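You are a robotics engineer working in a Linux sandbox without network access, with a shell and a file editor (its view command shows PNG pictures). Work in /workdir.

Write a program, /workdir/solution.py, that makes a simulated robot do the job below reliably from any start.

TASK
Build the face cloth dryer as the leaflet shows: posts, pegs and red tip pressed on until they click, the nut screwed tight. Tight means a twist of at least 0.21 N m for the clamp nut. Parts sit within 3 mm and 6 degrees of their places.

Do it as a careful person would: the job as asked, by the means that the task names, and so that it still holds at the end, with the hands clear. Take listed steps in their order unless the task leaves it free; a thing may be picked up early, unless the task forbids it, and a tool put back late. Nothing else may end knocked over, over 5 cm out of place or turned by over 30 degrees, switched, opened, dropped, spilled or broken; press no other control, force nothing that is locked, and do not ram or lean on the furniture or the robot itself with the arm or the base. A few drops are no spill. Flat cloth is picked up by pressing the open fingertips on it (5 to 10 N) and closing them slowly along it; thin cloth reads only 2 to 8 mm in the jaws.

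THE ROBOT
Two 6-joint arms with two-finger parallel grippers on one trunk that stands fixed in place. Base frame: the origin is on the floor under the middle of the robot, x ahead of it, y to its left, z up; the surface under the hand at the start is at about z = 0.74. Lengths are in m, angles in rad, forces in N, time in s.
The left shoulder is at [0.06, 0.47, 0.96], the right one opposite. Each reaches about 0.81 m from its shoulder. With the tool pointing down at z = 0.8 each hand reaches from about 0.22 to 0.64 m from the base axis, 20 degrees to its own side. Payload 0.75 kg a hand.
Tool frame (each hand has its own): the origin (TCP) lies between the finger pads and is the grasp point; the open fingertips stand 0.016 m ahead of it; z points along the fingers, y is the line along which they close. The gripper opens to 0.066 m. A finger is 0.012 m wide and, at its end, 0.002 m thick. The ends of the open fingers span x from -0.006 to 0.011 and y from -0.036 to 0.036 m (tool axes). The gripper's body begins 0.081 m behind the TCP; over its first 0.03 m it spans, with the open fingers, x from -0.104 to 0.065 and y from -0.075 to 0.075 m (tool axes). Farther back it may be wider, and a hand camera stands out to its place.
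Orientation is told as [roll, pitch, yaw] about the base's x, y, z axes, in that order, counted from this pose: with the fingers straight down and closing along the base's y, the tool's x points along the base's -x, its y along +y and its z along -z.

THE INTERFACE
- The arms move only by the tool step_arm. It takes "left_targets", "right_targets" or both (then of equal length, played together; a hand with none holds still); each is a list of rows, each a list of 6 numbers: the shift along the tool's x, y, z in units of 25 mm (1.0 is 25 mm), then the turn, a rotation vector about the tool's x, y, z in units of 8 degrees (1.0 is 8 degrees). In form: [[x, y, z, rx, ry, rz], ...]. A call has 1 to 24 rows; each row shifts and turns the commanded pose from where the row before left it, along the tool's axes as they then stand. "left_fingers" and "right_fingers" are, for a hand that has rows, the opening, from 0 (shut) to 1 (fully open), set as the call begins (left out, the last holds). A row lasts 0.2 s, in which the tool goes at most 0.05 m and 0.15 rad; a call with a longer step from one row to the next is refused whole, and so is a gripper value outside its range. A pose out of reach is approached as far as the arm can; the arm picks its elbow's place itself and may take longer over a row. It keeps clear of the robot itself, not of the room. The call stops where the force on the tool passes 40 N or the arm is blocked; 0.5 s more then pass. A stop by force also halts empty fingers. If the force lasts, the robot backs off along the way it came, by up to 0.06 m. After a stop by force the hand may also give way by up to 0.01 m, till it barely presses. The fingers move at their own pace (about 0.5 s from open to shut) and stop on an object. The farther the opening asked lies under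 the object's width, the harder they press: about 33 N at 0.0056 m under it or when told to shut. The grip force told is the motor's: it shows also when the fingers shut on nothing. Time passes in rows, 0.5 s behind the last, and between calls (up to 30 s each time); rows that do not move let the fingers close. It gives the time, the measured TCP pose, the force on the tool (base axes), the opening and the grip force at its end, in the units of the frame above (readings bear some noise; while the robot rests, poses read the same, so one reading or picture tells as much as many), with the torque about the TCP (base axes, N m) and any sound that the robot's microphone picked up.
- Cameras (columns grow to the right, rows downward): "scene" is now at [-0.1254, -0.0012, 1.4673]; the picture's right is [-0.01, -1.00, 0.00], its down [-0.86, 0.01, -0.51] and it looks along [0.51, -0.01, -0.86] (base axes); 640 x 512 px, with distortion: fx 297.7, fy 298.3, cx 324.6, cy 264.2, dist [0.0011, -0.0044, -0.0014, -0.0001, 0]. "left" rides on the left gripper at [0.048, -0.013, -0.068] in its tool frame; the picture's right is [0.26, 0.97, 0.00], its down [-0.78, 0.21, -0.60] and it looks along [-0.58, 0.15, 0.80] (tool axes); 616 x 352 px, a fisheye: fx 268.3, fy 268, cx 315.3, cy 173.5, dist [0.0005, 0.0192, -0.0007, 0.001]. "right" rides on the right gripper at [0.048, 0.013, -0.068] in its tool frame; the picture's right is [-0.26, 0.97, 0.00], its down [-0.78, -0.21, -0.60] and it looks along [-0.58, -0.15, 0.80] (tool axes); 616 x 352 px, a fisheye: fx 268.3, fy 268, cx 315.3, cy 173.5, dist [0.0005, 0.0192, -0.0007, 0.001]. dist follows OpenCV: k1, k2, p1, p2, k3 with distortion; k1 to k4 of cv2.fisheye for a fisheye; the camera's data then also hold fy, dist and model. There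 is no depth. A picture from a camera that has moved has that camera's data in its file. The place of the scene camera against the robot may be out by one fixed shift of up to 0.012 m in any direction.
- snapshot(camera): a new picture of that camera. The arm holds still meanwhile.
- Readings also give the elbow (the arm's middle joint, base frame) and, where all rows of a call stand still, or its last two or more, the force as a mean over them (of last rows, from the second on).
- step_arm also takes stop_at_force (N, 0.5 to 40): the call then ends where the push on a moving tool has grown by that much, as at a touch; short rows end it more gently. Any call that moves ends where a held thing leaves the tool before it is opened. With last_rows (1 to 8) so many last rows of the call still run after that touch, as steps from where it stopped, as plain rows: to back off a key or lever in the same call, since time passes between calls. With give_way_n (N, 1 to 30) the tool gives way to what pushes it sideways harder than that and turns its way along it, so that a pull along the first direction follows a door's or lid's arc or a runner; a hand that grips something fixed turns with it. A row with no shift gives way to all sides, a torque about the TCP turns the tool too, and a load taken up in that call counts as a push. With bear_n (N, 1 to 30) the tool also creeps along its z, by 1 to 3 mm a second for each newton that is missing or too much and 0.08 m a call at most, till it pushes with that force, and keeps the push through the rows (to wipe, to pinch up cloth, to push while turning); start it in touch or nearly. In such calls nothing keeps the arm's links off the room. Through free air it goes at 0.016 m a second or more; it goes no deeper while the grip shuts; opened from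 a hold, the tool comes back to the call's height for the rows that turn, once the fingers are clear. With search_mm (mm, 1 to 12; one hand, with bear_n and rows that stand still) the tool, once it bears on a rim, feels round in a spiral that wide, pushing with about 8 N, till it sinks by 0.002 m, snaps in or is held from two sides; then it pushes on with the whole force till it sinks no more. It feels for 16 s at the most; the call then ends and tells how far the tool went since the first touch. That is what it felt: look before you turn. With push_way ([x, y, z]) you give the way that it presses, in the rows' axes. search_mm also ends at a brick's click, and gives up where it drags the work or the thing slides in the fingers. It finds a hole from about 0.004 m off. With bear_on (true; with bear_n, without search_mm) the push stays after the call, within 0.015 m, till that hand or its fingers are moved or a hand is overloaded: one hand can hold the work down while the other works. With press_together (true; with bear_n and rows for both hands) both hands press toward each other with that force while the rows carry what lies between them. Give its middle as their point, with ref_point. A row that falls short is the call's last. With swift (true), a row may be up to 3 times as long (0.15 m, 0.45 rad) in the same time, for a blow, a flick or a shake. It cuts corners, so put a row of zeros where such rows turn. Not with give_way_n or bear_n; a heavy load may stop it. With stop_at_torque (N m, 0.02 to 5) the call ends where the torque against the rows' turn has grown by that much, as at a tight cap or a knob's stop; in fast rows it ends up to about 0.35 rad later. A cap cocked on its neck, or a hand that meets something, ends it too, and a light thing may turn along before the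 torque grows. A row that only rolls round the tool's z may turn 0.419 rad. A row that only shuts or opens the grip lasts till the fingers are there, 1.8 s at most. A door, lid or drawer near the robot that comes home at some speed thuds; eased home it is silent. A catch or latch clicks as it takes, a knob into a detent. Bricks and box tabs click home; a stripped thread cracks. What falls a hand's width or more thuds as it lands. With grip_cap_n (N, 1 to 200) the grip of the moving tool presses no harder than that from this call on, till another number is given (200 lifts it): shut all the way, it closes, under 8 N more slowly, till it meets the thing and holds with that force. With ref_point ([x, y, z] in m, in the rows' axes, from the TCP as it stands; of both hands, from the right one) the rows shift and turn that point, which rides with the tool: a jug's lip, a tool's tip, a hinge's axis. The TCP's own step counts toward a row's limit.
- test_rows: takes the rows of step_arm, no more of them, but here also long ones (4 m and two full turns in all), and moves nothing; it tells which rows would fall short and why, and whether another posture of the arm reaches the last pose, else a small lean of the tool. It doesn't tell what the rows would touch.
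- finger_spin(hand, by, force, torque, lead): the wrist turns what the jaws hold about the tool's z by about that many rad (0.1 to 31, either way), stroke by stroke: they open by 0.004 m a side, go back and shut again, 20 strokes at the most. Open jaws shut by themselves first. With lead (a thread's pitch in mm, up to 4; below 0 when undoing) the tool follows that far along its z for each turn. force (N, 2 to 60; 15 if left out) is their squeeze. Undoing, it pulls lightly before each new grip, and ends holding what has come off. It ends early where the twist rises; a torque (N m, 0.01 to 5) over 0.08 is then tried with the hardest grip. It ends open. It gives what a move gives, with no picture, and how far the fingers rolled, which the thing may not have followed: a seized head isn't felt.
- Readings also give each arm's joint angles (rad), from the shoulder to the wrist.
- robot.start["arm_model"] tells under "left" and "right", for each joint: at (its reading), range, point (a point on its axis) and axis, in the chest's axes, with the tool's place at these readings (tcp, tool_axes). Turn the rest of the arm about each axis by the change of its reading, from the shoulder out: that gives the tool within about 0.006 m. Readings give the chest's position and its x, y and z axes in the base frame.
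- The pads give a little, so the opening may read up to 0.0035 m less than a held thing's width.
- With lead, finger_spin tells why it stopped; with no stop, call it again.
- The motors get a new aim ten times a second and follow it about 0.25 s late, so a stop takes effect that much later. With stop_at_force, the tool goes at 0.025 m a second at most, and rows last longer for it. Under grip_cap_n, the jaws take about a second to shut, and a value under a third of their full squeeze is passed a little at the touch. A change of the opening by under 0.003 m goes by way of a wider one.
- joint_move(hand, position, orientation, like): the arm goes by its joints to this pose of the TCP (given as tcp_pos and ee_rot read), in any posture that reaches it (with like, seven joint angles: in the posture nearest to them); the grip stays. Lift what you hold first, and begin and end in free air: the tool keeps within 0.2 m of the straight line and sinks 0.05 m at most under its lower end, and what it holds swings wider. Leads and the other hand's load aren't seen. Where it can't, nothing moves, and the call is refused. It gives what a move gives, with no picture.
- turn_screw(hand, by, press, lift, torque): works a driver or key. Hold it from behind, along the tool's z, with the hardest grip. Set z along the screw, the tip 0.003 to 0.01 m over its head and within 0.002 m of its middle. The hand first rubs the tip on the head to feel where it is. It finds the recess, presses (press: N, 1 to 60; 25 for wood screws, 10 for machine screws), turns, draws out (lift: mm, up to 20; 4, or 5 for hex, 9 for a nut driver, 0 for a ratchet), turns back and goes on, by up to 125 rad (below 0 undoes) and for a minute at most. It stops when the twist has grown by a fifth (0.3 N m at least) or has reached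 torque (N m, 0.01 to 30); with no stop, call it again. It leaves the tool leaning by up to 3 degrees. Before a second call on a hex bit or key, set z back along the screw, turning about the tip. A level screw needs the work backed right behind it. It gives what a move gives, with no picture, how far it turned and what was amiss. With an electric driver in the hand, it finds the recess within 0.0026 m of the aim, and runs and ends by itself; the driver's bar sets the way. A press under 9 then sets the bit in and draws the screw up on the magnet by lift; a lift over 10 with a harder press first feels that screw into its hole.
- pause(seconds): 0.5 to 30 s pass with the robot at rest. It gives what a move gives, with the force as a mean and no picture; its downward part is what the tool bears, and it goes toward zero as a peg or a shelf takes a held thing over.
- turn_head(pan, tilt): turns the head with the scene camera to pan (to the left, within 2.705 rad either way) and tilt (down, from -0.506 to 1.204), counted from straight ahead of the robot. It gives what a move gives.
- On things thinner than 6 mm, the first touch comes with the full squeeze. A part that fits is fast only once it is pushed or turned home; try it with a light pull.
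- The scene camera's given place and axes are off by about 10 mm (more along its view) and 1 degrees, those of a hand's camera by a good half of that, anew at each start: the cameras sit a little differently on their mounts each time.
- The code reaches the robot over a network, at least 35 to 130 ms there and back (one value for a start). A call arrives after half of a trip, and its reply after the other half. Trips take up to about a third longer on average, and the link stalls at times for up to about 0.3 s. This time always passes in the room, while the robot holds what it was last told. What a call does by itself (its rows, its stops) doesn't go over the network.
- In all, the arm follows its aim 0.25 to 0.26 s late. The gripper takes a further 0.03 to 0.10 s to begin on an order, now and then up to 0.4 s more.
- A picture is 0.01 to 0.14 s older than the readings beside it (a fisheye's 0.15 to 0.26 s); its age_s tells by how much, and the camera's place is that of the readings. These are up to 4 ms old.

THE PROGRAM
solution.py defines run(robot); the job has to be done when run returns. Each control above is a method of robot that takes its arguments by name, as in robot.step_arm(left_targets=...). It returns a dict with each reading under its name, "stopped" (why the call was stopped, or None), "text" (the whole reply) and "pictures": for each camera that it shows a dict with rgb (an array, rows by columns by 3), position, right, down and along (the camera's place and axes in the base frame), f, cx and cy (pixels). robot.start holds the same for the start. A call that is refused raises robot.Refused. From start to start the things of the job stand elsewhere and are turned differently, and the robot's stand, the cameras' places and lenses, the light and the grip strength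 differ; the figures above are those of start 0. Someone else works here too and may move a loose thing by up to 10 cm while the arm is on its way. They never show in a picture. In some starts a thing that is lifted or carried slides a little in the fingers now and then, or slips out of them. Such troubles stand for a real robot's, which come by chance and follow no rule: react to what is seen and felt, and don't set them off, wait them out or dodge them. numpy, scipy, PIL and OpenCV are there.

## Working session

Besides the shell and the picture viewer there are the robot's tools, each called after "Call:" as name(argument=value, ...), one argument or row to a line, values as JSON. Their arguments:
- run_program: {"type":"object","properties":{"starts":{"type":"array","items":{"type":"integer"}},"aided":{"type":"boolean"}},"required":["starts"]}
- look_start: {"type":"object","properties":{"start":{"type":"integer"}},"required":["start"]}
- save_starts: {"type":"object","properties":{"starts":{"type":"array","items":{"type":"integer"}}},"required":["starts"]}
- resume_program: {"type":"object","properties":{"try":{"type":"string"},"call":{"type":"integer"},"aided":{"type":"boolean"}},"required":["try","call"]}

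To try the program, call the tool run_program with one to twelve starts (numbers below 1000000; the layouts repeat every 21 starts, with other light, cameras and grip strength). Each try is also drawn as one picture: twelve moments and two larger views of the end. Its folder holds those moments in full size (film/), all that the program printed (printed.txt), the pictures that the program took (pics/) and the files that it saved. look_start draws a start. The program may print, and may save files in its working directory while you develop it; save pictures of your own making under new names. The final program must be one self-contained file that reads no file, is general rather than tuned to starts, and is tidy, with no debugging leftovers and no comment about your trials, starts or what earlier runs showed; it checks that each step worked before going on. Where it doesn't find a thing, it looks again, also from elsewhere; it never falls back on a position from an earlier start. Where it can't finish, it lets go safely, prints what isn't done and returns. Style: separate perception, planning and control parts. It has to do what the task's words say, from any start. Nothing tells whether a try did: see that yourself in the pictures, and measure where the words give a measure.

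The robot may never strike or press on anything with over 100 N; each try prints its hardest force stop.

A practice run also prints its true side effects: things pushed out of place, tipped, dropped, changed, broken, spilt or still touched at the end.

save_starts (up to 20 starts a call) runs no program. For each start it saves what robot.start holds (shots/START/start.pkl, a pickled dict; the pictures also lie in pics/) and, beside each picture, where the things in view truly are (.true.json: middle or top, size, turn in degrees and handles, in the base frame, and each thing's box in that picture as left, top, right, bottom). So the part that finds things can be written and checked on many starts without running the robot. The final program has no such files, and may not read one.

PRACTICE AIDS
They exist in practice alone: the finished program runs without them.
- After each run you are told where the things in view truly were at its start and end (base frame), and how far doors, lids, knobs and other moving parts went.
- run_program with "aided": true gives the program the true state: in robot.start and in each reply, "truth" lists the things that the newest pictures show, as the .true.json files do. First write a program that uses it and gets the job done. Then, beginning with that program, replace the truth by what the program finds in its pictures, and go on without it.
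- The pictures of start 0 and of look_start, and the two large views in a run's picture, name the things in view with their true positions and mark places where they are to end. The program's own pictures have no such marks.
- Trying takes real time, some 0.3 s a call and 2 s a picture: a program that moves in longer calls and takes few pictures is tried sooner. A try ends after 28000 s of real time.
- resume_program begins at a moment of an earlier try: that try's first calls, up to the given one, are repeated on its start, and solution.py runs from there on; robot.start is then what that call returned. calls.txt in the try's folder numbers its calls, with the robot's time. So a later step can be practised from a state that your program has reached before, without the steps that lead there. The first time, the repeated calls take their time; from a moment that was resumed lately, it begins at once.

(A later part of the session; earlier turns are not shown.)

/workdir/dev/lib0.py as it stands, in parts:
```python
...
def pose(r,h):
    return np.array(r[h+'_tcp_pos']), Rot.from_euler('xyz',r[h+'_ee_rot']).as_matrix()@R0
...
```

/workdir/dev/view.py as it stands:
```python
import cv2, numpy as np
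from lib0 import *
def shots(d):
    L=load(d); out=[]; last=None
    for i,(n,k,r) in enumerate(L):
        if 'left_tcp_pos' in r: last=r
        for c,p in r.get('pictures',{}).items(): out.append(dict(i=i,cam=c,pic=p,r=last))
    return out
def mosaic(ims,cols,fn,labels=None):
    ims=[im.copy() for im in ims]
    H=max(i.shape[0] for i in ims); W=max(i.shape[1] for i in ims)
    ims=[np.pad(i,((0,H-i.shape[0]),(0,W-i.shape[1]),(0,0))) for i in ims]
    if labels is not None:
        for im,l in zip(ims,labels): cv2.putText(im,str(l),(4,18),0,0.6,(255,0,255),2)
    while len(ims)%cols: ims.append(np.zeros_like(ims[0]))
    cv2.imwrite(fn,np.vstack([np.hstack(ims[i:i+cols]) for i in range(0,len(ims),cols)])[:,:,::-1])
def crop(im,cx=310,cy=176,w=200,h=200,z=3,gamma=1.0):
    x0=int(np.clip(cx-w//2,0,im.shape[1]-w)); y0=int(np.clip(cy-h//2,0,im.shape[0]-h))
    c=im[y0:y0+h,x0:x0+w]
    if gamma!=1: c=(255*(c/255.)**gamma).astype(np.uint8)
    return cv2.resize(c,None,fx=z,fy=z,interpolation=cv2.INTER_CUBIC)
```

View /workdir/v/a.png

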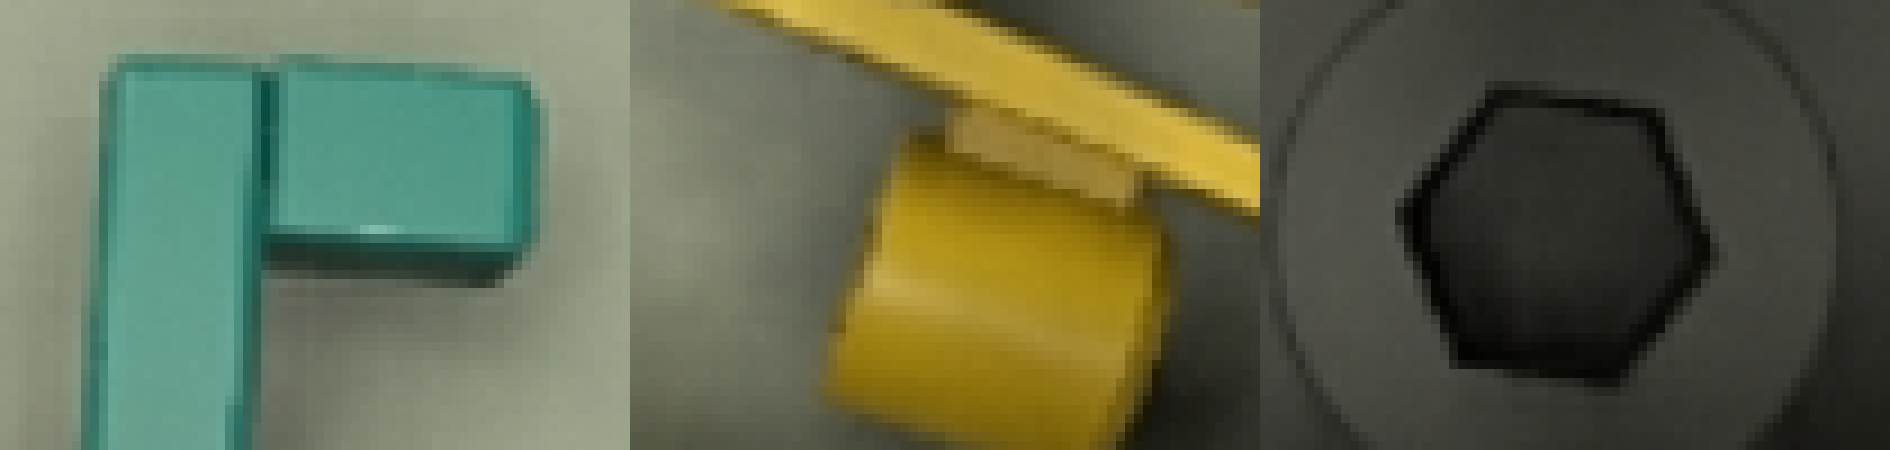

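```bash
cd /workdir; mkdir -p src; cat > src/a_geometry.py <<'EOF'
import cv2
import numpy as np
from scipy.spatial import ConvexHull, cKDTree

MM = 1e-3
DEG = np.pi / 180
EX, EY, EZ = np.eye(3)


# ======================================================================
# Geometry: rigid frames are 4 x 4 matrices
# ======================================================================

def unit(v):
    v = np.asarray(v, float)
    return v / np.maximum(np.linalg.norm(v, axis=-1, keepdims=True), 1e-12)


def rot(vector):
    """The rotation matrix of a rotation vector."""
    return cv2.Rodrigues(np.asarray(vector, float))[0]


def rotvec(R):
    """The rotation vector of a rotation matrix."""
    axis = np.array([R[2, 1] - R[1, 2], R[0, 2] - R[2, 0], R[1, 0] - R[0, 1]]) / 2
    sine, cosine = np.linalg.norm(axis), (np.trace(R) - 1) / 2
    if sine < 1e-6:
        return axis if cosine > 0 else cv2.Rodrigues(np.ascontiguousarray(R))[0].ravel()
    return axis / sine * np.arctan2(sine, cosine)


def rx(a):
    c, s = np.cos(a), np.sin(a)
    return np.array([[1, 0, 0], [0, c, -s], [0, s, c]])


def ry(a):
    c, s = np.cos(a), np.sin(a)
    return np.array([[c, 0, s], [0, 1, 0], [-s, 0, c]])


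def rz(a):
    c, s = np.cos(a), np.sin(a)
    return np.array([[c, -s, 0], [s, c, 0], [0, 0, 1]])


def frame(R=None, p=None):
    T = np.eye(4)
    if R is not None:
        T[:3, :3] = R
    if p is not None:
        T[:3, 3] = p
    return T


def shift(x=0.0, y=0.0, z=0.0):
    return frame(p=(x, y, z))


def inv(T):
    return frame(T[:3, :3].T, -T[:3, :3].T @ T[:3, 3])


def apply(T, points):
    return np.asarray(points) @ T[:3, :3].T + T[:3, 3]


def nudge(T, twist):
    """T shifted by twist[:3] and turned about its own origin by twist[3:], in outer axes."""
    return frame(rot(twist[3:]) @ T[:3, :3], T[:3, 3] + twist[:3])


def offset(A, B):
    """The twist that nudges B onto A."""
    return np.concatenate([A[:3, 3] - B[:3, 3], rotvec(A[:3, :3] @ B[:3, :3].T)])


def raised(T, height):
    return shift(z=height) @ T


def wrap(angle, period=2 * np.pi):
    return (angle + period / 2) % period - period / 2


def heading(v):
    return np.arctan2(v[1], v[0])


def angle_between(a, b):
    return np.arccos(np.clip(unit(a) @ unit(b), -1, 1))


def turn_onto(a, b):
    """The least rotation that takes direction a onto direction b."""
    return rot(unit(np.cross(a, b)) * angle_between(a, b))


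def regular(corners, radius, phase=0.0):
    a = phase + 2 * np.pi * np.arange(corners) / corners
    return radius * np.stack([np.cos(a), np.sin(a)], 1)


def hexagon(across_flats):
    """A hexagon with a flat facing +x."""
    return regular(6, across_flats / np.sqrt(3), np.pi / 6)


def rectangle(x0, x1, y0, y1):
    return np.array([[x0, y0], [x1, y0], [x1, y1], [x0, y1]], float)


class Shape:
    """A rigid body as convex solids and as samples along its edges. It is built in mm."""

    def __init__(self, spacing=1.5):
        self.spacing = spacing
        self.corners = []
        self.planes = []
        self._samples = []

    def _add(self, at, centre, tangent, first, second, fillet, kind):
        """kind: 0 an edge between two faces, 1 a hole's rim, 2 and 3 the flanks of a cylinder."""
        centre = np.atleast_2d(centre)
        R = at[:3, :3]
        columns = [apply(at, centre) * MM]
        columns += [np.broadcast_to(v, centre.shape) @ R.T for v in (tangent, first, second)]
        columns += [np.full((len(centre), 1), value) for value in (fillet * MM, kind)]
        self._samples.append(np.hstack(columns))

    def _count(self, length):
        return max(2, int(round(length / self.spacing)))

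    def edge(self, a, b, first, second, fillet=0.0, kind=0, at=np.eye(4)):
        a, b, first, second = np.array(a, float), np.array(b, float), unit(first), unit(second)
        n = self._count(np.linalg.norm(b - a))
        along = (np.arange(n)[:, None] + 0.75) / (n + 0.5)
        inward = fillet * (first + second) / (1 + first @ second)
        self._add(at, a + along * (b - a) - inward, unit(b - a), first, second, fillet, kind)

    def solid(self, corners, at=np.eye(4)):
        corners = apply(at, corners) * MM
        self.corners.append(corners)
        self.planes.append(np.unique(ConvexHull(corners).equations.round(7), axis=0))

    def prism(self, polygon, z0, z1, fillet=0.0, rims=(-1, 1), at=np.eye(4)):
        """An upright prism over a convex anticlockwise polygon."""
        ahead = np.roll(polygon, -1, 0)
        normals = unit(np.c_[(ahead - polygon)[:, ::-1] * [1, -1], np.zeros(len(polygon))])
        for i, (a, b) in enumerate(zip(polygon, ahead)):
            self.edge([*a, z0], [*a, z1], normals[i - 1], normals[i], fillet, at=at)
            for way in rims:
                z = z1 if way > 0 else z0
                self.edge([*a, z], [*b, z], way * EZ, normals[i], fillet, at=at)
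        self.solid([[*p, z] for p in polygon for z in (z0, z1)], at)

    def circle(self, radius, z, way, fillet=0.0, hole=False, at=np.eye(4)):
        n = max(12, self._count(2 * np.pi * radius))
        out = np.c_[regular(n, 1.0), np.zeros(n)]
        centre = out * (radius - fillet) + EZ * (z - way * fillet)
        self._add(at, centre, np.cross(EZ, out), way * EZ, -out if hole else out, fillet, int(hole))

    def cylinder(self, radius, z0, z1, fillet=0.0, rims=(-1, 1), filled=True, at=np.eye(4)):
        for way in rims:
            self.circle(radius, z1 if way > 0 else z0, way, fillet, at=at)
        n = self._count(z1 - z0)
        axis = EZ * (z0 + (z1 - z0) * (np.arange(n)[:, None] + 0.75) / (n + 0.5))
        for kind in (2, 3):
            self._add(at, axis, EZ, EX, EX, radius, kind)
        if filled:
            ring = regular(16 if radius < 20 else 28, radius)
            self.solid([[*p, z] for p in ring for z in (z0, z1)], at)

    def opening(self, polygon, z, way=1, at=np.eye(4)):
        """The rim of a polygonal hole in a level face."""
        for a, b in zip(polygon, np.roll(polygon, -1, 0)):
            self.edge([*a, z], [*b, z], way * EZ, [a[1] - b[1], b[0] - a[0], 0], kind=1, at=at)

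    def done(self):
        rows = np.vstack(self._samples)
        self.centre, self.tangent, self.first, self.second = (rows[:, i:i + 3] for i in (0, 3, 6, 9))
        self.fillet, self.kind = rows[:, 12], rows[:, 13].astype(int)
        every = np.vstack(self.corners)
        self.low, self.high = every.min(0), every.max(0)
        self.middle = (self.low + self.high) / 2
        self.radius = np.linalg.norm(every - self.middle, axis=1).max()
        self.all_planes = np.vstack(self.planes)
        self.starts = np.cumsum([0] + [len(p) for p in self.planes[:-1]])
        return self

    def hides(self, points, eye, margin=-0.25 * MM):
        """Which points the solids, grown by the margin, hide from the eye."""
        normals, depth = self.all_planes[:, :3], self.all_planes[:, 3] - margin
        at_point, at_eye = points @ normals.T + depth, normals @ eye + depth
        slope = at_eye - at_point
        crossing = -at_point / np.where(np.abs(slope) < 1e-12, 1e-12, slope)
        enter = np.maximum.reduceat(np.where(slope < 0, crossing, 0.0), self.starts, axis=1)
        leave = np.minimum.reduceat(np.where(slope >= 0, crossing, 1.0), self.starts, axis=1)
        return (np.maximum(enter, 0) < np.minimum(leave, 1)).any(1)

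    def distance(self, points):
        """A lower bound of each point's distance from the solids; below 0 inside."""
        heights = points @ self.all_planes[:, :3].T + self.all_planes[:, 3]
        return np.maximum.reduceat(heights, self.starts, axis=1).min(1)

    def edges_from(self, eye):
        """All samples as seen from the eye: points, outward ways, and which are seen, on the outline."""
        sight = unit(eye - self.centre)
        faces_a = np.einsum("ij,ij->i", self.first, sight)
        faces_b = np.einsum("ij,ij->i", self.second, sight)
        across = unit(np.cross(self.tangent, sight))
        between = unit(self.first + self.second)
        flank, rim = self.kind >= 2, self.kind == 1
        side = np.where(flank, 5 - 2 * self.kind, np.sign(np.einsum("ij,ij->i", across, between)))
        outline = flank | ((faces_a > 0) != (faces_b > 0))
        seen = np.where(rim, faces_a > 0.08, flank | (faces_a > 0) | (faces_b > 0))
        outward = np.where((outline & ~rim)[:, None], across * side[:, None], between)
        points = self.centre + outward * self.fillet[:, None]
        return points, np.where(rim[:, None], self.second, outward), seen, outline & ~rim
EOF
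cat > dev/shapes0.py <<'EOF'
import sys; sys.path.insert(0,'/workdir/src')
from a_geometry import *
Z=np.eye(4)
def foot(t=10,r=14,af=12.6,h=36):
    s=Shape(1.5); s.cylinder(r,t,h,0.3); s.opening(hexagon(af),h); s.spacing=4; s.cylinder(85,0,t,0.5); return s.done()
def dish(wall=3,floor=3,ro=19,ri=14.5,hc=14):
    s=Shape(2); s.cylinder(ro,floor,hc); s.circle(ri,hc,1,hole=True); s.spacing=4
    s.cylinder(70,0,18,filled=False); s.circle(70-wall,18,1,hole=True); s.solid([[*p,z] for p in regular(28,70) for z in (0,floor)])
    ring=regular(25,1)[:24]; ring=regular(20,1)
    for a,b in zip(ring,np.roll(ring,-1,0)): s.solid([[*(p*q),z] for p in (a,b) for q in (70-wall+.9,70) for z in (0,18)])
    return s.done()
def hub(t=20,r=14,af=14.6,rs=28,a=12.6,b=10.6,h=36):
    s=Shape(1.5); s.cylinder(r,t,h); s.opening(hexagon(af),h)
    for k in range(6): s.opening(rectangle(rs-a/2,rs+a/2,-b/2,b/2),t,at=frame(rz(k*np.pi/3)))
    s.spacing=2.5; s.cylinder(42,0,t); return s.done()
def cover(t=2.5,r=17.5,rh=4.4,h=16):
    s=Shape(1.5); s.cylinder(r,t,h); s.circle(rh,h,1,hole=True); s.spacing=2.5; s.cylinder(40,0,t); return s.done()
def coupler(t=4,r=13,af=12.6,h=38):
    s=Shape(1.2); s.cylinder(18,0,t,.4); s.cylinder(r,t,h,.4); s.opening(hexagon(af),h); return s.done()
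def nut(r=16,h=12,rh=4):
    s=Shape(1.2); s.cylinder(r,0,h); s.circle(rh,h,1,hole=True); return s.done()
def tip(r=8,h=16):
    s=Shape(1); s.cylinder(r,0,h,.6); return s.done()
def arm(h=10,tl=12,td=16,pr=3,ph=11,px=95,f=0.7,w=10):
    s=Shape(1.2); s.prism(rectangle(-tl/2,tl/2,-w/2,w/2),-td,0,f,rims=(-1,)); s.cylinder(pr,h,h+ph,.5,rims=(1,),at=shift(px))
    s.spacing=2.5; s.prism(rectangle(-tl/2,106-tl/2,-w/2,w/2),0,h,f); return s.done()
EOF
cat > dev/fit0.py <<'EOF'
from shapes0 import *
from view import *
import cv2
class Pic:
    def __init__(s,p):
        s.rgb=p['rgb']; s.f=np.array([p['f'],p['fy']]); s.c=np.array([p['cx'],p['cy']]); s.k=p['dist']; s.fish=p['model']=='fisheye'
        s.T=frame(np.c_[p['right'],p['down'],p['along']],p['position']); U,_,V=np.linalg.svd(s.T[:3,:3]); s.T[:3,:3]=U@V
        y=cv2.cvtColor(s.rgb.astype(np.float32),cv2.COLOR_RGB2YCrCb)
        s.img=y; s.mask=np.ones(y.shape[:2],bool)
    def project(s,P):
        r=np.maximum(np.hypot(P[:,0],P[:,1]),1e-9); k=s.k
        if s.fish:
            t=np.arctan2(r,P[:,2]); t2=t*t
            return P[:,:2]*(t*(1+t2*(k[0]+t2*(k[1]+t2*(k[2]+t2*k[3]))))/r)[:,None]*s.f+s.c
        x=P[:,:2]/P[:,2:]; r2=(x*x).sum(1,keepdims=True); xy=x[:,:1]*x[:,1:]
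        return (x*(1+r2*(k[0]+r2*(k[1]+r2*k[4])))+2*xy*[k[2],k[3]]+(r2+2*x*x)*[k[3],k[2]])*s.f+s.c
    def ray(s,uv):
        x=(np.atleast_2d(uv)-s.c)/s.f
        if not s.fish: return unit(np.c_[x,np.ones(len(x))])
        td=np.maximum(np.linalg.norm(x,axis=1),1e-9); t=td; k=s.k
        for i in range(8): t2=t*t; t=td/(1+t2*(k[0]+t2*(k[1]+t2*(k[2]+t2*k[3]))))
        return np.c_[x*(np.sin(t)/td)[:,None],np.cos(t)]
def vis(pic,sh,T):
    eye=inv(T)[:3,3]; P,out,seen,ol=sh.edges_from(eye); idx=np.flatnonzero(seen)
    idx=idx[~sh.hides(P[idx],eye)]
    X=apply(T,P[idx]); uv=pic.project(X); t=pic.project(X+1e-4*sh.tangent[idx]@T[:3,:3].T)-uv
    ok=np.linalg.norm(t,axis=1)>0.25*1e-4*pic.f[0]/np.linalg.norm(X,axis=1)
    n=unit(t[:,::-1]*[1,-1]); o=pic.project(X+1e-4*out[idx]@T[:3,:3].T)-uv; n*=np.sign((n*o).sum(1)+1e-12)[:,None]
    H,W=pic.mask.shape; ok&=(uv[:,0]>3)&(uv[:,0]<W-4)&(uv[:,1]>3)&(uv[:,1]<H-4)
    u=np.clip(uv.round().astype(int),0,[W-1,H-1]); ok&=pic.mask[u[:,1],u[:,0]]
    return idx[ok],X[ok],uv[ok],n[ok],ol[idx][ok]
def measure(pic,uv,n,rng):
    st=np.arange(-rng-1.5,rng+1.51,0.5); t=n[:,::-1]*[1,-1]; prof=0
    for a in (-.8,0,.8):
        q=(uv[:,None]+n[:,None]*st[None,:,None]+a*t[:,None]).astype(np.float32)
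        prof=prof+cv2.remap(pic.img,q[...,0],q[...,1],cv2.INTER_LINEAR,borderMode=cv2.BORDER_REPLICATE)/3
    d=(prof[:,3:]-prof[:,:-3])/1.5; sm=(st[3:]+st[:-3])/2
    g=np.sqrt((d*d*[1,4,4]).sum(2))/np.sqrt(prof[:,1:-2,0]/2+prof[:,2:-1,0]/2+10)*10
    pk=(g[:,1:-1]>=g[:,:-2])&(g[:,1:-1]>g[:,2:]); 
    sc=np.where(pk,np.sqrt(g[:,1:-1])*np.exp(-.5*(sm[1:-1]/(0.7*rng))**2),0); j=sc.argmax(1)+1; i=np.arange(len(uv))
    a,b,c=g[i,j-1],g[i,j],g[i,j+1]; off=sm[j]+0.5*np.clip(0.5*(a-c)/np.minimum(a-2*b+c,-1e-6),-1,1)
    w=np.where(sc.max(1)>0,np.clip((b-1.5)/5,0,1),0)
    return off,w
def jacn(pic,X,uv,n,c):
    G=np.stack([((pic.project(X+1e-5*e)-uv)*n).sum(1)/1e-5 for e in np.eye(3)],1)
    return np.c_[G,np.cross(X-c,G)]
def fit(pic,sh,T,ranges=(8,6,4,3,2,1.5,1.5),sig=(.02,.02,.02,.1,.1,.1)):
    T0=T
    for rng in ranges:
        idx,X,uv,n,ol=vis(pic,sh,T); off,w=measure(pic,uv,n,rng); J=jacn(pic,X,uv,n,T[:3,3]); x=np.zeros(6); P=np.diag(1/np.array(sig)**2); e=offset(T,T0)
        for it in range(4):
            r=off-J@x; ww=w/(1+(r/(rng*.35))**2)/(rng*.7)**2
            x=np.linalg.solve(J.T@(J*ww[:,None])+P,J.T@(ww*off)-P@e)
        T=nudge(T,x)
    r=off-J@x
    return T,float(np.mean(w*(np.abs(r)<.7)))
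def coarse(pic,sh,T,R=40):
    idx,X,uv,n,ol=vis(pic,sh,T); im=cv2.GaussianBlur(pic.img,(0,0),1.2)*np.float32([1,2,2])
    gx=cv2.Sobel(im,-1,1,0)/8; gy=cv2.Sobel(im,-1,0,1)/8; best=(-1,0); u=uv.round().astype(int); H,W=im.shape[:2]
    for dx in range(-R,R+1,2):
        for dy in range(-R,R+1,2):
            x=np.clip(u[:,0]+dx,0,W-1); y=np.clip(u[:,1]+dy,0,H-1)
            a=np.linalg.norm(gx[y,x]*n[:,:1]+gy[y,x]*n[:,1:],axis=1); b=np.linalg.norm(gx[y,x]*n[:,1:]-gy[y,x]*n[:,:1],axis=1)
            s=np.minimum(np.maximum(a-b,0),8).sum()
            if s>best[0]: best=(s,(dx,dy))
    c=uv.mean(0); Q=turn_onto(pic.ray(c)[0],pic.ray(c+best[1])[0])
    return frame(Q)@T
def draw(pic,items,z=3,box=None,gamma=.8):
    uvs=[vis(pic,sh,T)[2] for sh,T in items]; a=np.vstack(uvs)
    if box is None: box=(*np.maximum(a.min(0).astype(int)-8,0),*(a.max(0).astype(int)+9))
    x0,y0,x1,y1=box; im=cv2.resize((255*(pic.rgb[y0:y1,x0:x1]/255.)**gamma).astype(np.uint8),None,fx=z,fy=z,interpolation=cv2.INTER_CUBIC)
    for u in a: cv2.circle(im,tuple((((u-[x0,y0]+.5)*z-.5)*16).astype(int).tolist()),14,(255,0,255),-1,cv2.LINE_AA,4)
    return im
def bundle(build,par,views,free,iters=(3,2,1.5,1.2,1.2)):
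    """views: list of [pic,T]; fits shape params named in free"""
    par=dict(par)
    for rng in iters:
        sh=build(**par); alt=[]
        for k in free:
            for e in (0.02,-0.02,0.005,-0.005):
                s2=build(**{**par,k:par[k]+e})
                if len(s2.centre)==len(sh.centre): break
            alt.append((s2,e))
        Js=[];offs=[];ws=[];nv=len(views)
        for v,(pic,T) in enumerate(views):
            idx,X,uv,n,ol=vis(pic,sh,T); off,w=measure(pic,uv,n,rng); J=np.zeros((len(uv),len(free)+6*nv))
            J[:,len(free)+6*v:len(free)+6*v+6]=jacn(pic,X,uv,n,T[:3,3])
            for j,(s2,e) in enumerate(alt):
                J[:,j]=((pic.project(apply(T,s2.edges_from(inv(T)[:3,3])[0][idx]))-uv)*n).sum(1)/e
            J[:,:len(free)]=np.where(np.abs(J[:,:len(free)])>30,0,J[:,:len(free)])
            Js.append(J);offs.append(off);ws.append(w)
        J=np.vstack(Js);off=np.concatenate(offs);w=np.concatenate(ws); x=np.zeros(J.shape[1])
        P=np.diag(np.r_[np.ones(len(free))*.25,np.tile([1e4,1e4,1e4,400,400,400],nv)])
        for it in range(6):
            r=off-J@x; ww=w/(1+(r/(rng*.35))**2); H=J.T@(J*ww[:,None])+P; x=np.linalg.solve(H,J.T@(ww*off))
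        for j,k in enumerate(free): par[k]+=x[j]
        for v in range(nv): views[v][1]=nudge(views[v][1],x[len(free)+6*v:len(free)+6*v+6])
    sd=np.sqrt(np.diag(np.linalg.inv(H)))*0.4
    print(build.__name__,' '.join('%s=%.2f(%.2f)'%(k,par[k],sd[j]) for j,k in enumerate(free)),'mad %.2f'%np.median(np.abs(r[w>.5])))
    return par
def defaults(f):
    import inspect; return {k:float(v.default) for k,v in inspect.signature(f).parameters.items()}
EOF
cd dev; cat > t1.py <<'EOF'
from fit0 import *
S=shots('../runs/005_start0'); P=[Pic(s['pic']) for s in S]
def W(x,y,z,yaw=0,tilt=0): return frame(rz(yaw*DEG)@rx(tilt*DEG),(x,y,z))
jobs=[(hub,W(.663,.113,.748,81),[5,6,7,11]),(cover,W(.467,.147,.748),[8,9,10]),(dish,W(.577,.288,.748),[4,15]),(coupler,W(.416,.026,.74,-106),[19,20]),(foot,W(.587,-.046,.74,-85),[21,22,23,19])]
ims=[]; res={}
for b,T,ids in jobs:
    par=defaults(b); sh=b(); V=[]
    for i in ids:
        best=None
        T1=coarse(P[i],sh,inv(P[i].T)@T)
        for y in ([0,30] if b in (hub,coupler,foot) else [0]):
            T2,q=fit(P[i],sh,T1@frame(rz(y*DEG)))
            if best is None or q>best[1]: best=(T2,q,y)
        V.append([P[i],best[0]]); print(i,round(best[1],2),best[2],end='; ')
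    par=bundle(b,par,V,list(par)); sh=b(**par)
    for i,(p,T2) in zip(ids,V):
        im=draw(p,[(sh,T2)]); ims.append(cv2.resize(im,None,fx=460/max(im.shape),fy=460/max(im.shape),interpolation=cv2.INTER_AREA))
        Tw=p.T@T2; print('   ',i,((Tw[:3,3]-T[:3,3])*1000).round(1),(rotvec(turn_onto(EZ,Tw[:3,2]))/DEG).round(2),round(wrap(heading(Tw[:3,0])-heading(T[:3,0]),np.pi/3)/DEG,1))
mosaic(ims[:12],4,'../v/a.png')
EOF
python3 t1.py
```

```text
5 0.74 0; 6 0.82 0; 7 0.8 0; 11 0.86 0; hub t=17.92(0.07) r=13.96(0.02) af=14.42(0.05) rs=28.12(0.02) a=11.35(0.03) b=10.35(0.03) h=33.87(0.08) mad 0.17
    5 [ 2. -7.  3.] [ 2.08 -2.17  0.  ] -4.3
    6 [ 1.1 -1.7 -0.5] [ 3.08 -3.03  0.  ] -3.6
    7 [-0.2 -4.2  1.7] [ 3.42 -1.9   0.  ] -4.1
    11 [ -0.4 -15.9   5.2] [ 1.62 -2.32  0.  ] -5.1
8 0.59 0; 9 0.65 0; 10 0.64 0; cover t=-0.13(0.16) r=18.18(0.02) rh=4.33(0.03) h=13.35(0.15) mad 0.19
    8 [ 2.  -5.9  1.7] [ 0.41 -1.72  0.  ] -2.5
    9 [ 4.7 -4.   1.6] [ 0.54 -1.76  0.  ] 7.4
    10 [-1.6 -3.7  1.5] [ 1.84 -2.95  0.  ] 3.4
4 0.63 0; 15 0.53 0; dish wall=2.69(0.05) floor=5.89(0.16) ro=20.31(0.04) ri=15.39(0.04) hc=17.89(0.08) mad 0.16
    4 [-2.7 -0.2 -5.5] [ 1.79 -1.3   0.  ] -1.6
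    15 [ 7.  -9.7 -0.8] [ 1.12 -1.14  0.  ] 3.8
19 0.86 0; 20 0.83 0; coupler t=4.56(0.13) r=13.43(0.03) af=13.39(0.07) h=37.63(0.20) mad 0.17
    19 [ 1.6 -7.3 -1.4] [ 0.8  -2.03  0.  ] -9.1
    20 [-1.1 -3.9 -2.9] [ 1.72 -3.84  0.  ] -4.1
21 0.37 30; 22 0.67 0; 23 0.45 0; 19 0.6 0; foot t=7.81(0.08) r=14.60(0.02) af=13.71(0.07) h=34.94(0.09) mad 0.19
    21 [ 1.2  0.7 -2. ] [-1.73 -2.39  0.  ] -27.0
    22 [-4.7 10.5 -4.5] [3.68 1.13 0.  ] -3.3
    23 [ 6.2  1.1 -1.6] [3.36 0.29 0.  ] -4.9
    19 [ -4.6 -21.5   4.7] [ 0.23 -2.91  0.  ] -3.5
```

View /workdir/v/a.png

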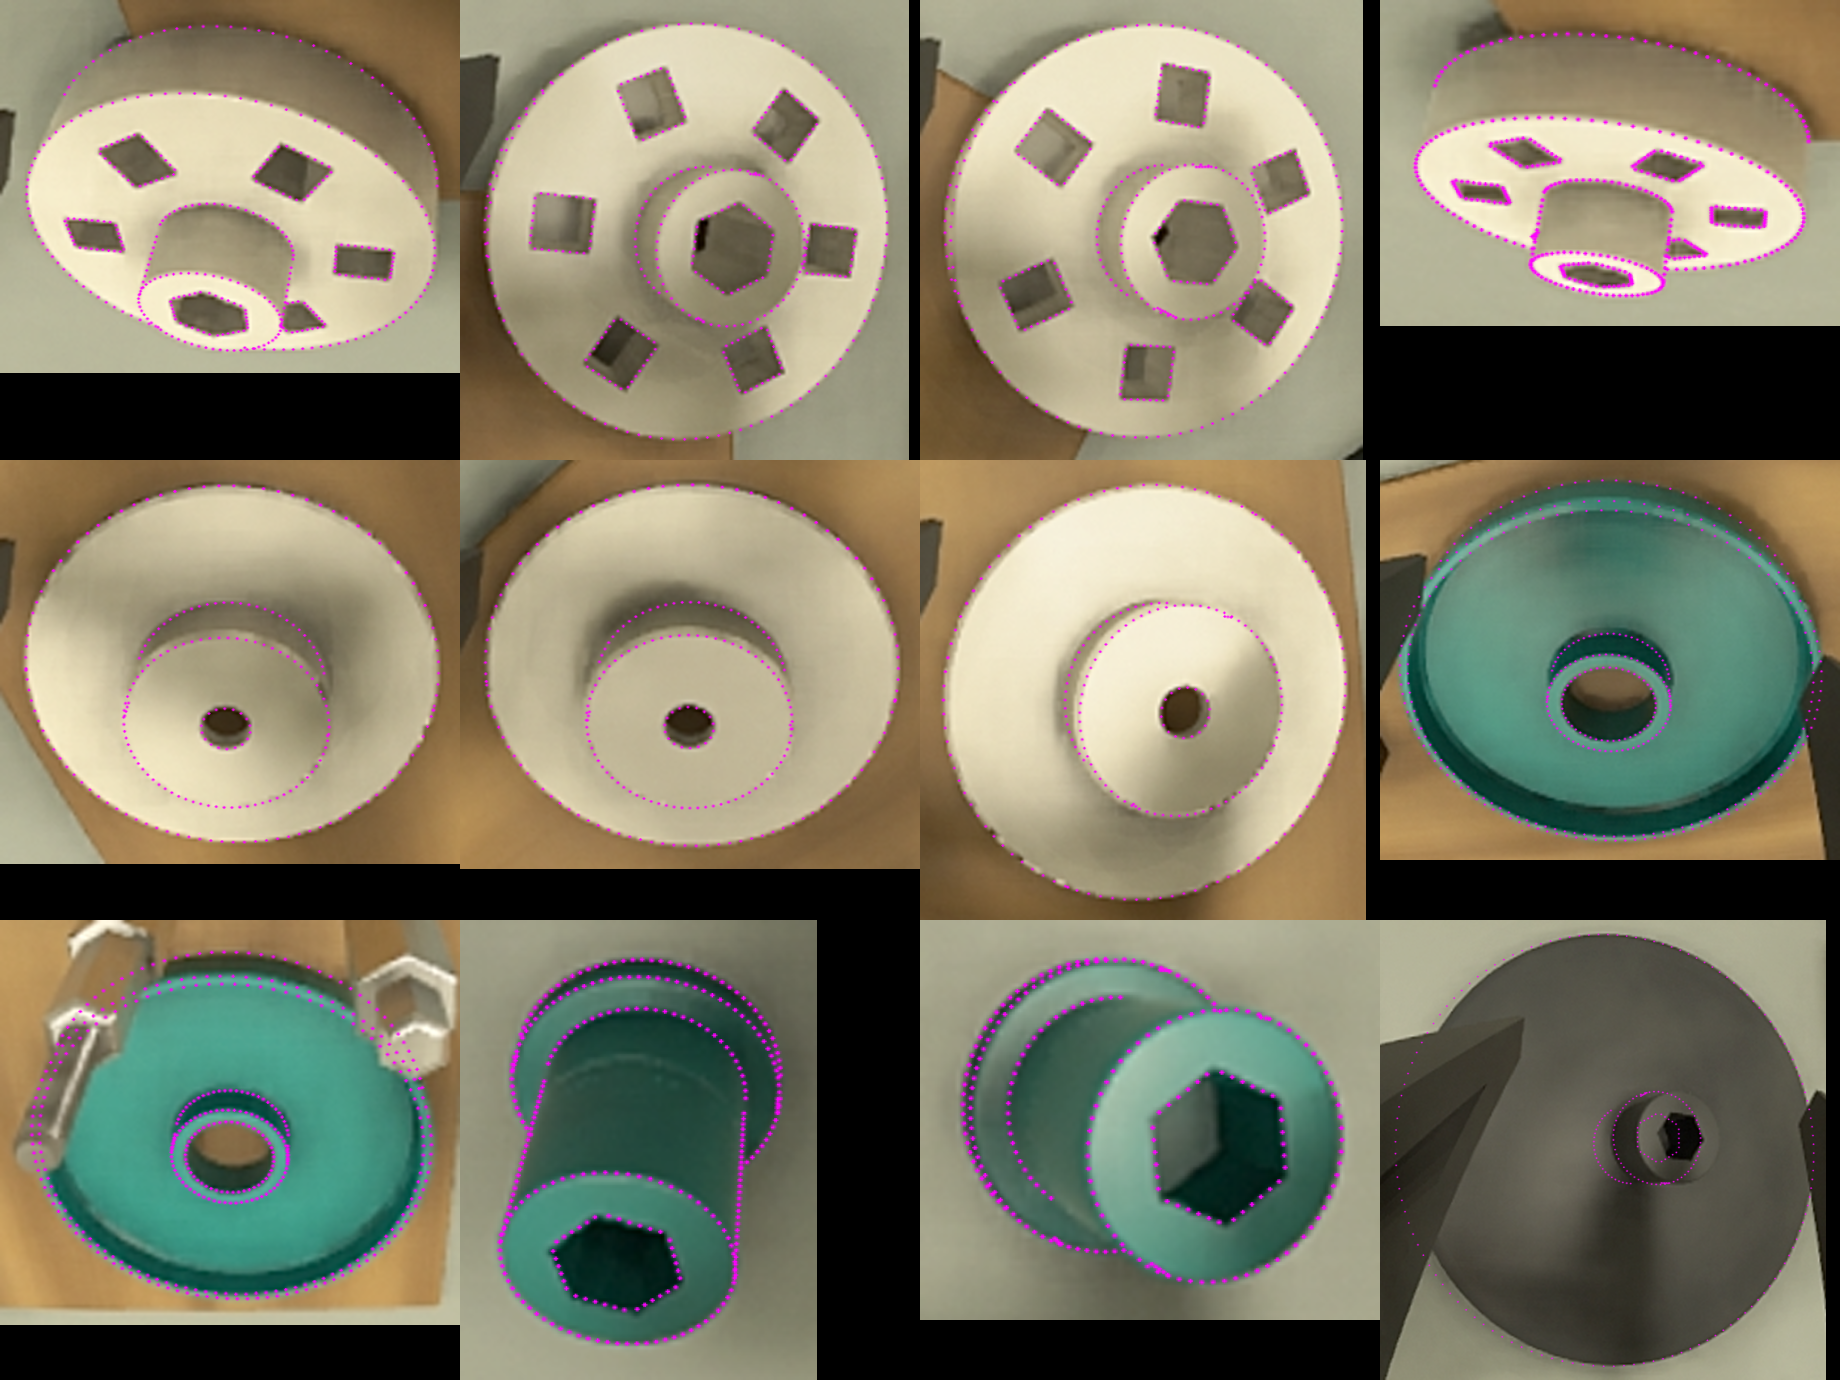

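```bash
cd /workdir/dev; cat > t2.py <<'EOF'
from fit0 import *
S=shots('../runs/005_start0'); P=[Pic(s['pic']) for s in S]
def ortho(p,T,x0,x1,y0,y1,z,res):
    X,Y=np.meshgrid(np.arange(x1,x0,-res),np.arange(y1,y0,-res),indexing='ij')
    uv=p.project(apply(inv(T),np.c_[X.ravel(),Y.ravel(),np.full(X.size,z)])).astype(np.float32).reshape(*X.shape,2)
    return cv2.remap(p.rgb,uv[...,0],uv[...,1],cv2.INTER_CUBIC)
def corr(i,rv):
    p,R=pose(S[i]['r'],S[i]['cam']); return frame(p=p)@frame(rot(np.array(rv)*DEG))@frame(p=-p)@P[i].T
a=ortho(P[41],corr(41,[-3.6,-1,4]),0.3,0.72,-0.52,-0.17,0.748,0.0005)
b=ortho(P[33],corr(33,[-3.6,-1,4]),0.515,0.599,-0.232,-0.162,0.752,0.0001)
c=ortho(P[3],P[3].T,0.25,0.8,-0.62,0.5,0.748,0.001)
mosaic([a,b],2,'../v/a.png'); mosaic([c],1,'../v/b.png')
EOF
python3 t2.py
```

```text
(no output)
```

View /workdir/v/a.png

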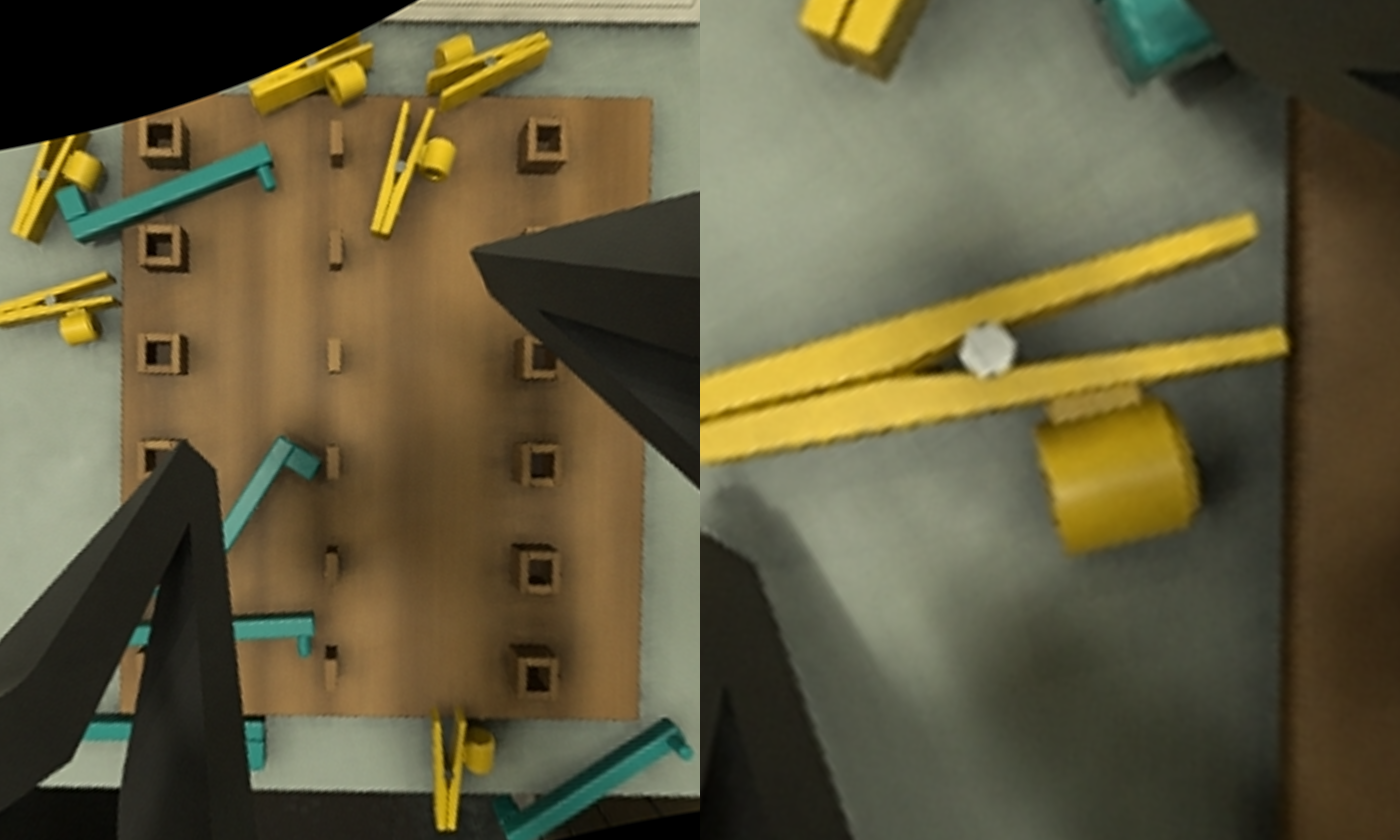

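View /workdir/v/b.png

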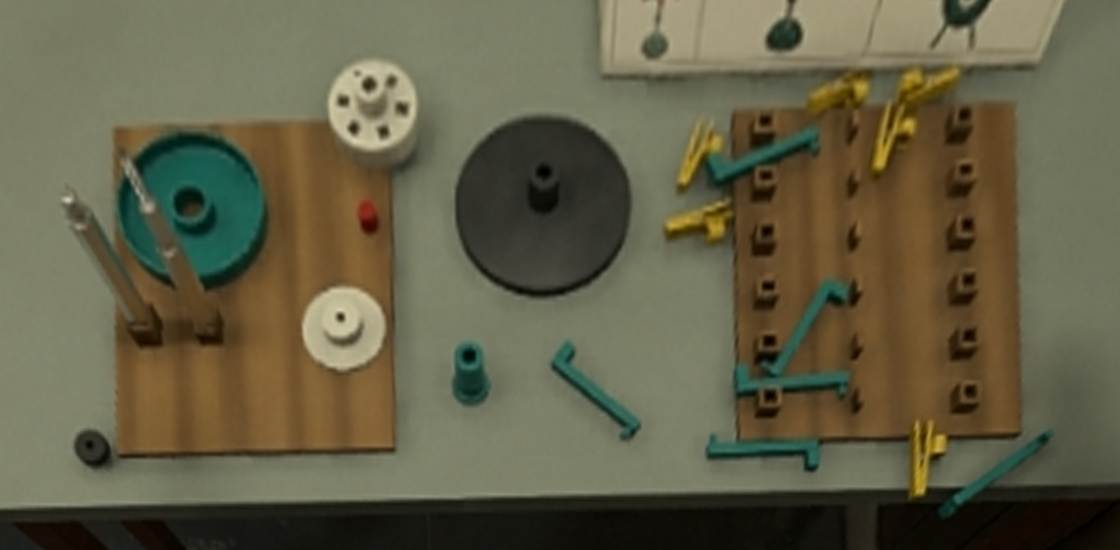

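```bash
cd /workdir/dev; cat >> shapes0.py <<'EOF'
def peg(xb=16,top=25.6,w=9,jaw=4.6,to=7.2,ti=4.5,mi=2.5,ch=13.5,r=7.5,zs=-3.5):
    s=Shape(1.3); bot=top-64
    s.cylinder(r,0,ch,.7); s.circle(3.2,0,-1,hole=True); s.spacing=1.8
    for sg in (1,-1):
        for y in (1,-1):
            Y=y*w/2
            s.edge([xb+sg*jaw,Y,bot],[xb+sg*to,Y,top],y*EY,[sg,0,-.04],.3)
            s.edge([xb+sg*mi,Y,zs+3.5],[xb+sg*ti,Y,top],y*EY,[-sg,0,.08],.3)
            s.edge([xb+sg*ti,Y,top],[xb+sg*to,Y,top],y*EY,EZ,.3)
            s.edge([xb,Y,bot],[xb+sg*jaw,Y,bot],y*EY,-EZ,.3)
        s.edge([xb+sg*to,-w/2,top],[xb+sg*to,w/2,top],EZ,sg*EX,.3); s.edge([xb+sg*ti,-w/2,top],[xb+sg*ti,w/2,top],EZ,-sg*EX,.3)
        s.edge([xb+sg*jaw,-w/2,bot],[xb+sg*jaw,w/2,bot],-EZ,sg*EX,.3)
        mo=jaw+(to-jaw)*(zs-bot)/64
        s.solid([[xb+sg*x,y,z] for x,z in ((mi,zs),(mo,zs),(ti,top),(to,top)) for y in (-w/2,w/2)])
    s.solid([[xb+sg*x,y,z] for x,z in ((jaw,bot),(mo,zs)) for y in (-w/2,w/2) for sg in (1,-1)])
    return s.done()
def short(lb=18,lt=15,af=13,f=.5):
    s=Shape(1.5); s.prism(hexagon(af),0,lb,f,rims=(-1,)); s.prism(hexagon(af),133-lt,133,f,rims=(1,)); s.spacing=2.5; s.prism(hexagon(19),lb,133-lt,f); return s.done()
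def threaded(lb=18,zh=98,zt=132,af=14,r=4,f=.5):
    s=Shape(1.5); s.prism(hexagon(13),0,lb,f,rims=(-1,)); s.prism(hexagon(af),zh,zt,f,rims=(1,)); s.cylinder(r,zt,162,.5,rims=(1,)); s.spacing=2.5; s.prism(hexagon(19),lb,zh,f); return s.done()
def rack(x0=20,L=300,ya=20,Wd=260,yr=85,yp=185,ha=15,hp=16,hr=16,ao=10,ai=6,po=10,pi=6,rl=8,rw=2.5):
    s=Shape(3)
    for k in range(6):
        for y,h,o,i in ((0,ha,ao,ai),(-yp,hp,po,pi)):
            at=shift(52*k,y); s.prism(rectangle(-o,o,-o,o),0,h,at=at); s.opening(rectangle(-i,i,-i,i),h,at=at)
        s.prism(rectangle(-rl,rl,-rw,rw),0,hr,at=shift(52*k,-yr))
    s.spacing=5; s.prism(rectangle(-x0,L-x0,ya-Wd,ya),-8,0); return s.done()
def board(x0=115,x1=195,y0=230,y1=30,o=12,h=16):
    s=Shape(3)
    for y in (0,-60): s.prism(rectangle(-o,o,-o,o),0,h,at=shift(0,y))
    s.spacing=5; s.prism(rectangle(-x0,x1,-y0,y1),-8,0); return s.done()
EOF
cat > t3.py <<'EOF'
from fit0 import *
S=shots('../runs/005_start0'); P=[Pic(s['pic']) for s in S]
def W(x,y,z,yaw=0,tilt=0): return frame(rz(yaw*DEG)@rx(tilt*DEG),(x,y,z))
def corr(i):
    rv=[-3.6,-1,4] if S[i]['cam']=='right' else [-1.7,2.2,4]
    p,R=pose(S[i]['r'],S[i]['cam']); return frame(p=p)@frame(rot(np.array(rv)*DEG))@frame(p=-p)@P[i].T
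for p in P:
    dark=(cv2.blur(p.rgb.max(2),(3,3))<52).astype(np.uint8); dark=cv2.morphologyEx(dark,cv2.MORPH_OPEN,np.ones((11,11),np.uint8)); p.mask=cv2.dilate(dark,np.ones((9,9),np.uint8))==0
def cen(b,x,y,z,yaw,t): return W(x,y,z,yaw,t)@frame(p=-b().middle)
def pegs(x,y,z,yaw): return [frame(rz((yaw+a)*DEG)@rx(t*DEG),(x,y,z))@frame(p=-peg().middle) for a in (0,180) for t in (90,-90)]
def arms(x,y,z,yaw): return [frame(rz((yaw+a)*DEG)@rx(t*DEG),(x,y,z))@frame(p=-arm().middle) for a in (0,180) for t in (90,-90)]
jobs=[(arm,[(i,arms(.404,-.095,.745,-131)) for i in (24,25,26,27)]+[(i,arms(.343,-.253,.745,91)) for i in (28,29,30)]),
(peg,[(i,pegs(.558,-.197,.747,14)) for i in (31,32,33)]),
(short,[(i,[W(.468,.335,.748,-90)]) for i in (15,16,17,18)]),(threaded,[(i,[W(.468,.275,.748,-90)]) for i in (15,16,17,18)]),
(rack,[(i,[W(.383,-.2545,.748)]) for i in (38,39,40,41)]),(board,[(i,[W(.468,.335,.748)]) for i in (4,15,16,17)])]
ims=[]
for b,ids in jobs:
    par=defaults(b); sh=b(); V=[]; TT=[]
    for i,Ts in ids:
        best=None
        for k,T in enumerate(Ts):
            T2,q=fit(P[i],sh,coarse(P[i],sh,inv(corr(i))@T,R=20),sig=(.01,.01,.01,.03,.03,.03) if b!=rack else (.02,)*3+(.1,)*3)
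            if best is None or q>best[1]: best=(T2,q,k,T)
        V.append([P[i],best[0]]); print(i,round(best[1],2),best[2],end='; '); TT.append(best[3])
    par=bundle(b,par,V,list(par),iters=(6,5,4,3,2,1.5,1.2) if b in (short,threaded,rack,board) else (3,2,1.5,1.2,1.2)); sh=b(**par)
    for k,((i,_),(p,T2),T) in enumerate(zip(ids,V,TT)):
        im=draw(p,[(sh,T2)])
        if k in (1,2) or (b in (short,threaded) and k==3 and ims.pop(-2) is not None): ims.append(cv2.resize(im,None,fx=460/max(im.shape),fy=460/max(im.shape),interpolation=cv2.INTER_AREA))
        Tw=corr(i)@T2; print('   ',i,((Tw[:3,3]-T[:3,3])*1000).round(1),(offset(Tw,T)[3:]/DEG).round(2))
mosaic(ims[:12],4,'../v/a.png')
EOF
python3 t3.py
```

```text
24 0.67 0; 25 0.76 2; 26 0.71 0; 27 0.62 0; 28 0.79 0; 29 0.89 0; 30 0.78 0; arm h=9.66(0.03) tl=11.02(0.06) td=15.23(0.05) pr=3.15(0.03) ph=10.53(0.07) px=95.20(0.09) f=0.52(0.02) w=9.25(0.07) mad 0.19
    24 [ 2.6 -3.9 -5. ] [-5.34 -4.32 -1.36]
    25 [-7.6  1.1 -9.1] [-6.31  0.24  1.16]
    26 [-0.2 -5.4 -5.8] [-3.82 -4.19 -0.86]
    27 [-5.9  5.2 -1.2] [ 0.22  2.23 -0.25]
    28 [ 1.6 -2.7 -2.7] [-5.37 -4.79 -3.15]
    29 [ 3.1  0.9 -2.5] [-5.32 -2.81 -1.68]
    30 [-4.1 -3.2 -0.7] [-2.65 -4.17 -1.53]
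31 0.69 0; 32 0.69 0; 33 0.7 0; peg xb=16.46(0.13) top=25.51(0.20) w=10.36(0.15) jaw=4.45(0.07) to=7.76(0.07) ti=4.70(0.06) mi=2.32(0.09) ch=14.16(0.12) r=7.30(0.06) zs=-3.48(0.80) mad 0.15
    31 [ 2.6 -1.7 -6.5] [-5.43  3.5  -1.84]
    32 [  3.5   6.7 -11.1] [-2.51  4.19 -0.35]
    33 [-3.2  7.1 -7.8] [-4.34  1.62 -0.53]
15 0.72 0; 16 0.67 0; 17 0.61 0; 18 0.69 0; short lb=16.98(0.41) lt=15.50(0.13) af=11.84(0.06) f=-0.90(0.22) mad 0.23
    15 [ 0.1 -4.4 -6.1] [-0.62  1.54 -0.7 ]
    16 [-2.1 -0.4 -6. ] [0.87 0.86 0.85]
    17 [-0.2 -5.3 -0.4] [-2.4  -0.18 -0.72]
    18 [ 6.  -2.1  1.8] [ 0.9  -2.48 -0.02]
15 0.64 0; 16 0.73 0; 17 0.6 0; 18 0.7 0; threaded lb=17.19(0.43) zh=94.39(0.28) zt=126.39(0.21) af=14.14(0.06) r=4.03(0.03) f=-1.52(0.26) mad 0.26
    15 [ -4.4  -1.7 -11.4] [1.98 5.04 0.1 ]
    16 [-0.8 -1.5 -7.6] [ 1.67 -0.37  1.6 ]
    17 [-0.2 -9.4 -6.8] [0.06 0.52 0.28]
    18 [-2.  -0.6 -6.4] [ 2.81  4.48 -0.08]
38 0.61 0; 39 0.69 0; 40 0.65 0; 41 0.47 0; rack x0=29.00(0.05) L=317.38(0.11) ya=24.23(0.05) Wd=268.14(0.09) yr=84.98(0.04) yp=186.09(0.06) ha=14.71(0.08) hp=15.22(0.07) hr=14.96(0.09) ao=9.85(0.02) ai=5.62(0.03) po=9.82(0.02) pi=5.72(0.03) rl=7.80(0.03) rw=2.80(0.02) mad 0.23
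    38 [ 10.5 -12.  -13.7] [-3.39 -2.2  -1.69]
    39 [ 14.6  -7.2 -22.9] [-3.67 -2.3  -1.71]
    40 [ 1.8 -9.3 -9.4] [-2.93 -1.95 -1.75]
    41 [ 4.   4.3 -9.2] [-0.35 -1.08 -0.68]
4 0.77 0; 15 0.61 0; 16 0.67 0; 17 0.6 0; board x0=112.79(0.20) x1=203.65(0.35) y0=230.91(0.37) y1=34.44(0.11) o=11.69(0.04) h=14.79(0.24) mad 0.18
    4 [-1.  -2.9  1.2] [-0.22  0.8  -0.21]
    15 [-0.7 -4.6  0.7] [-0.55  1.3  -0.43]
    16 [1.  0.3 6.3] [ 1.75  0.32 -0.18]
    17 [-2.3 -2.7 -1. ] [-0.25  0.27  0.03]
```

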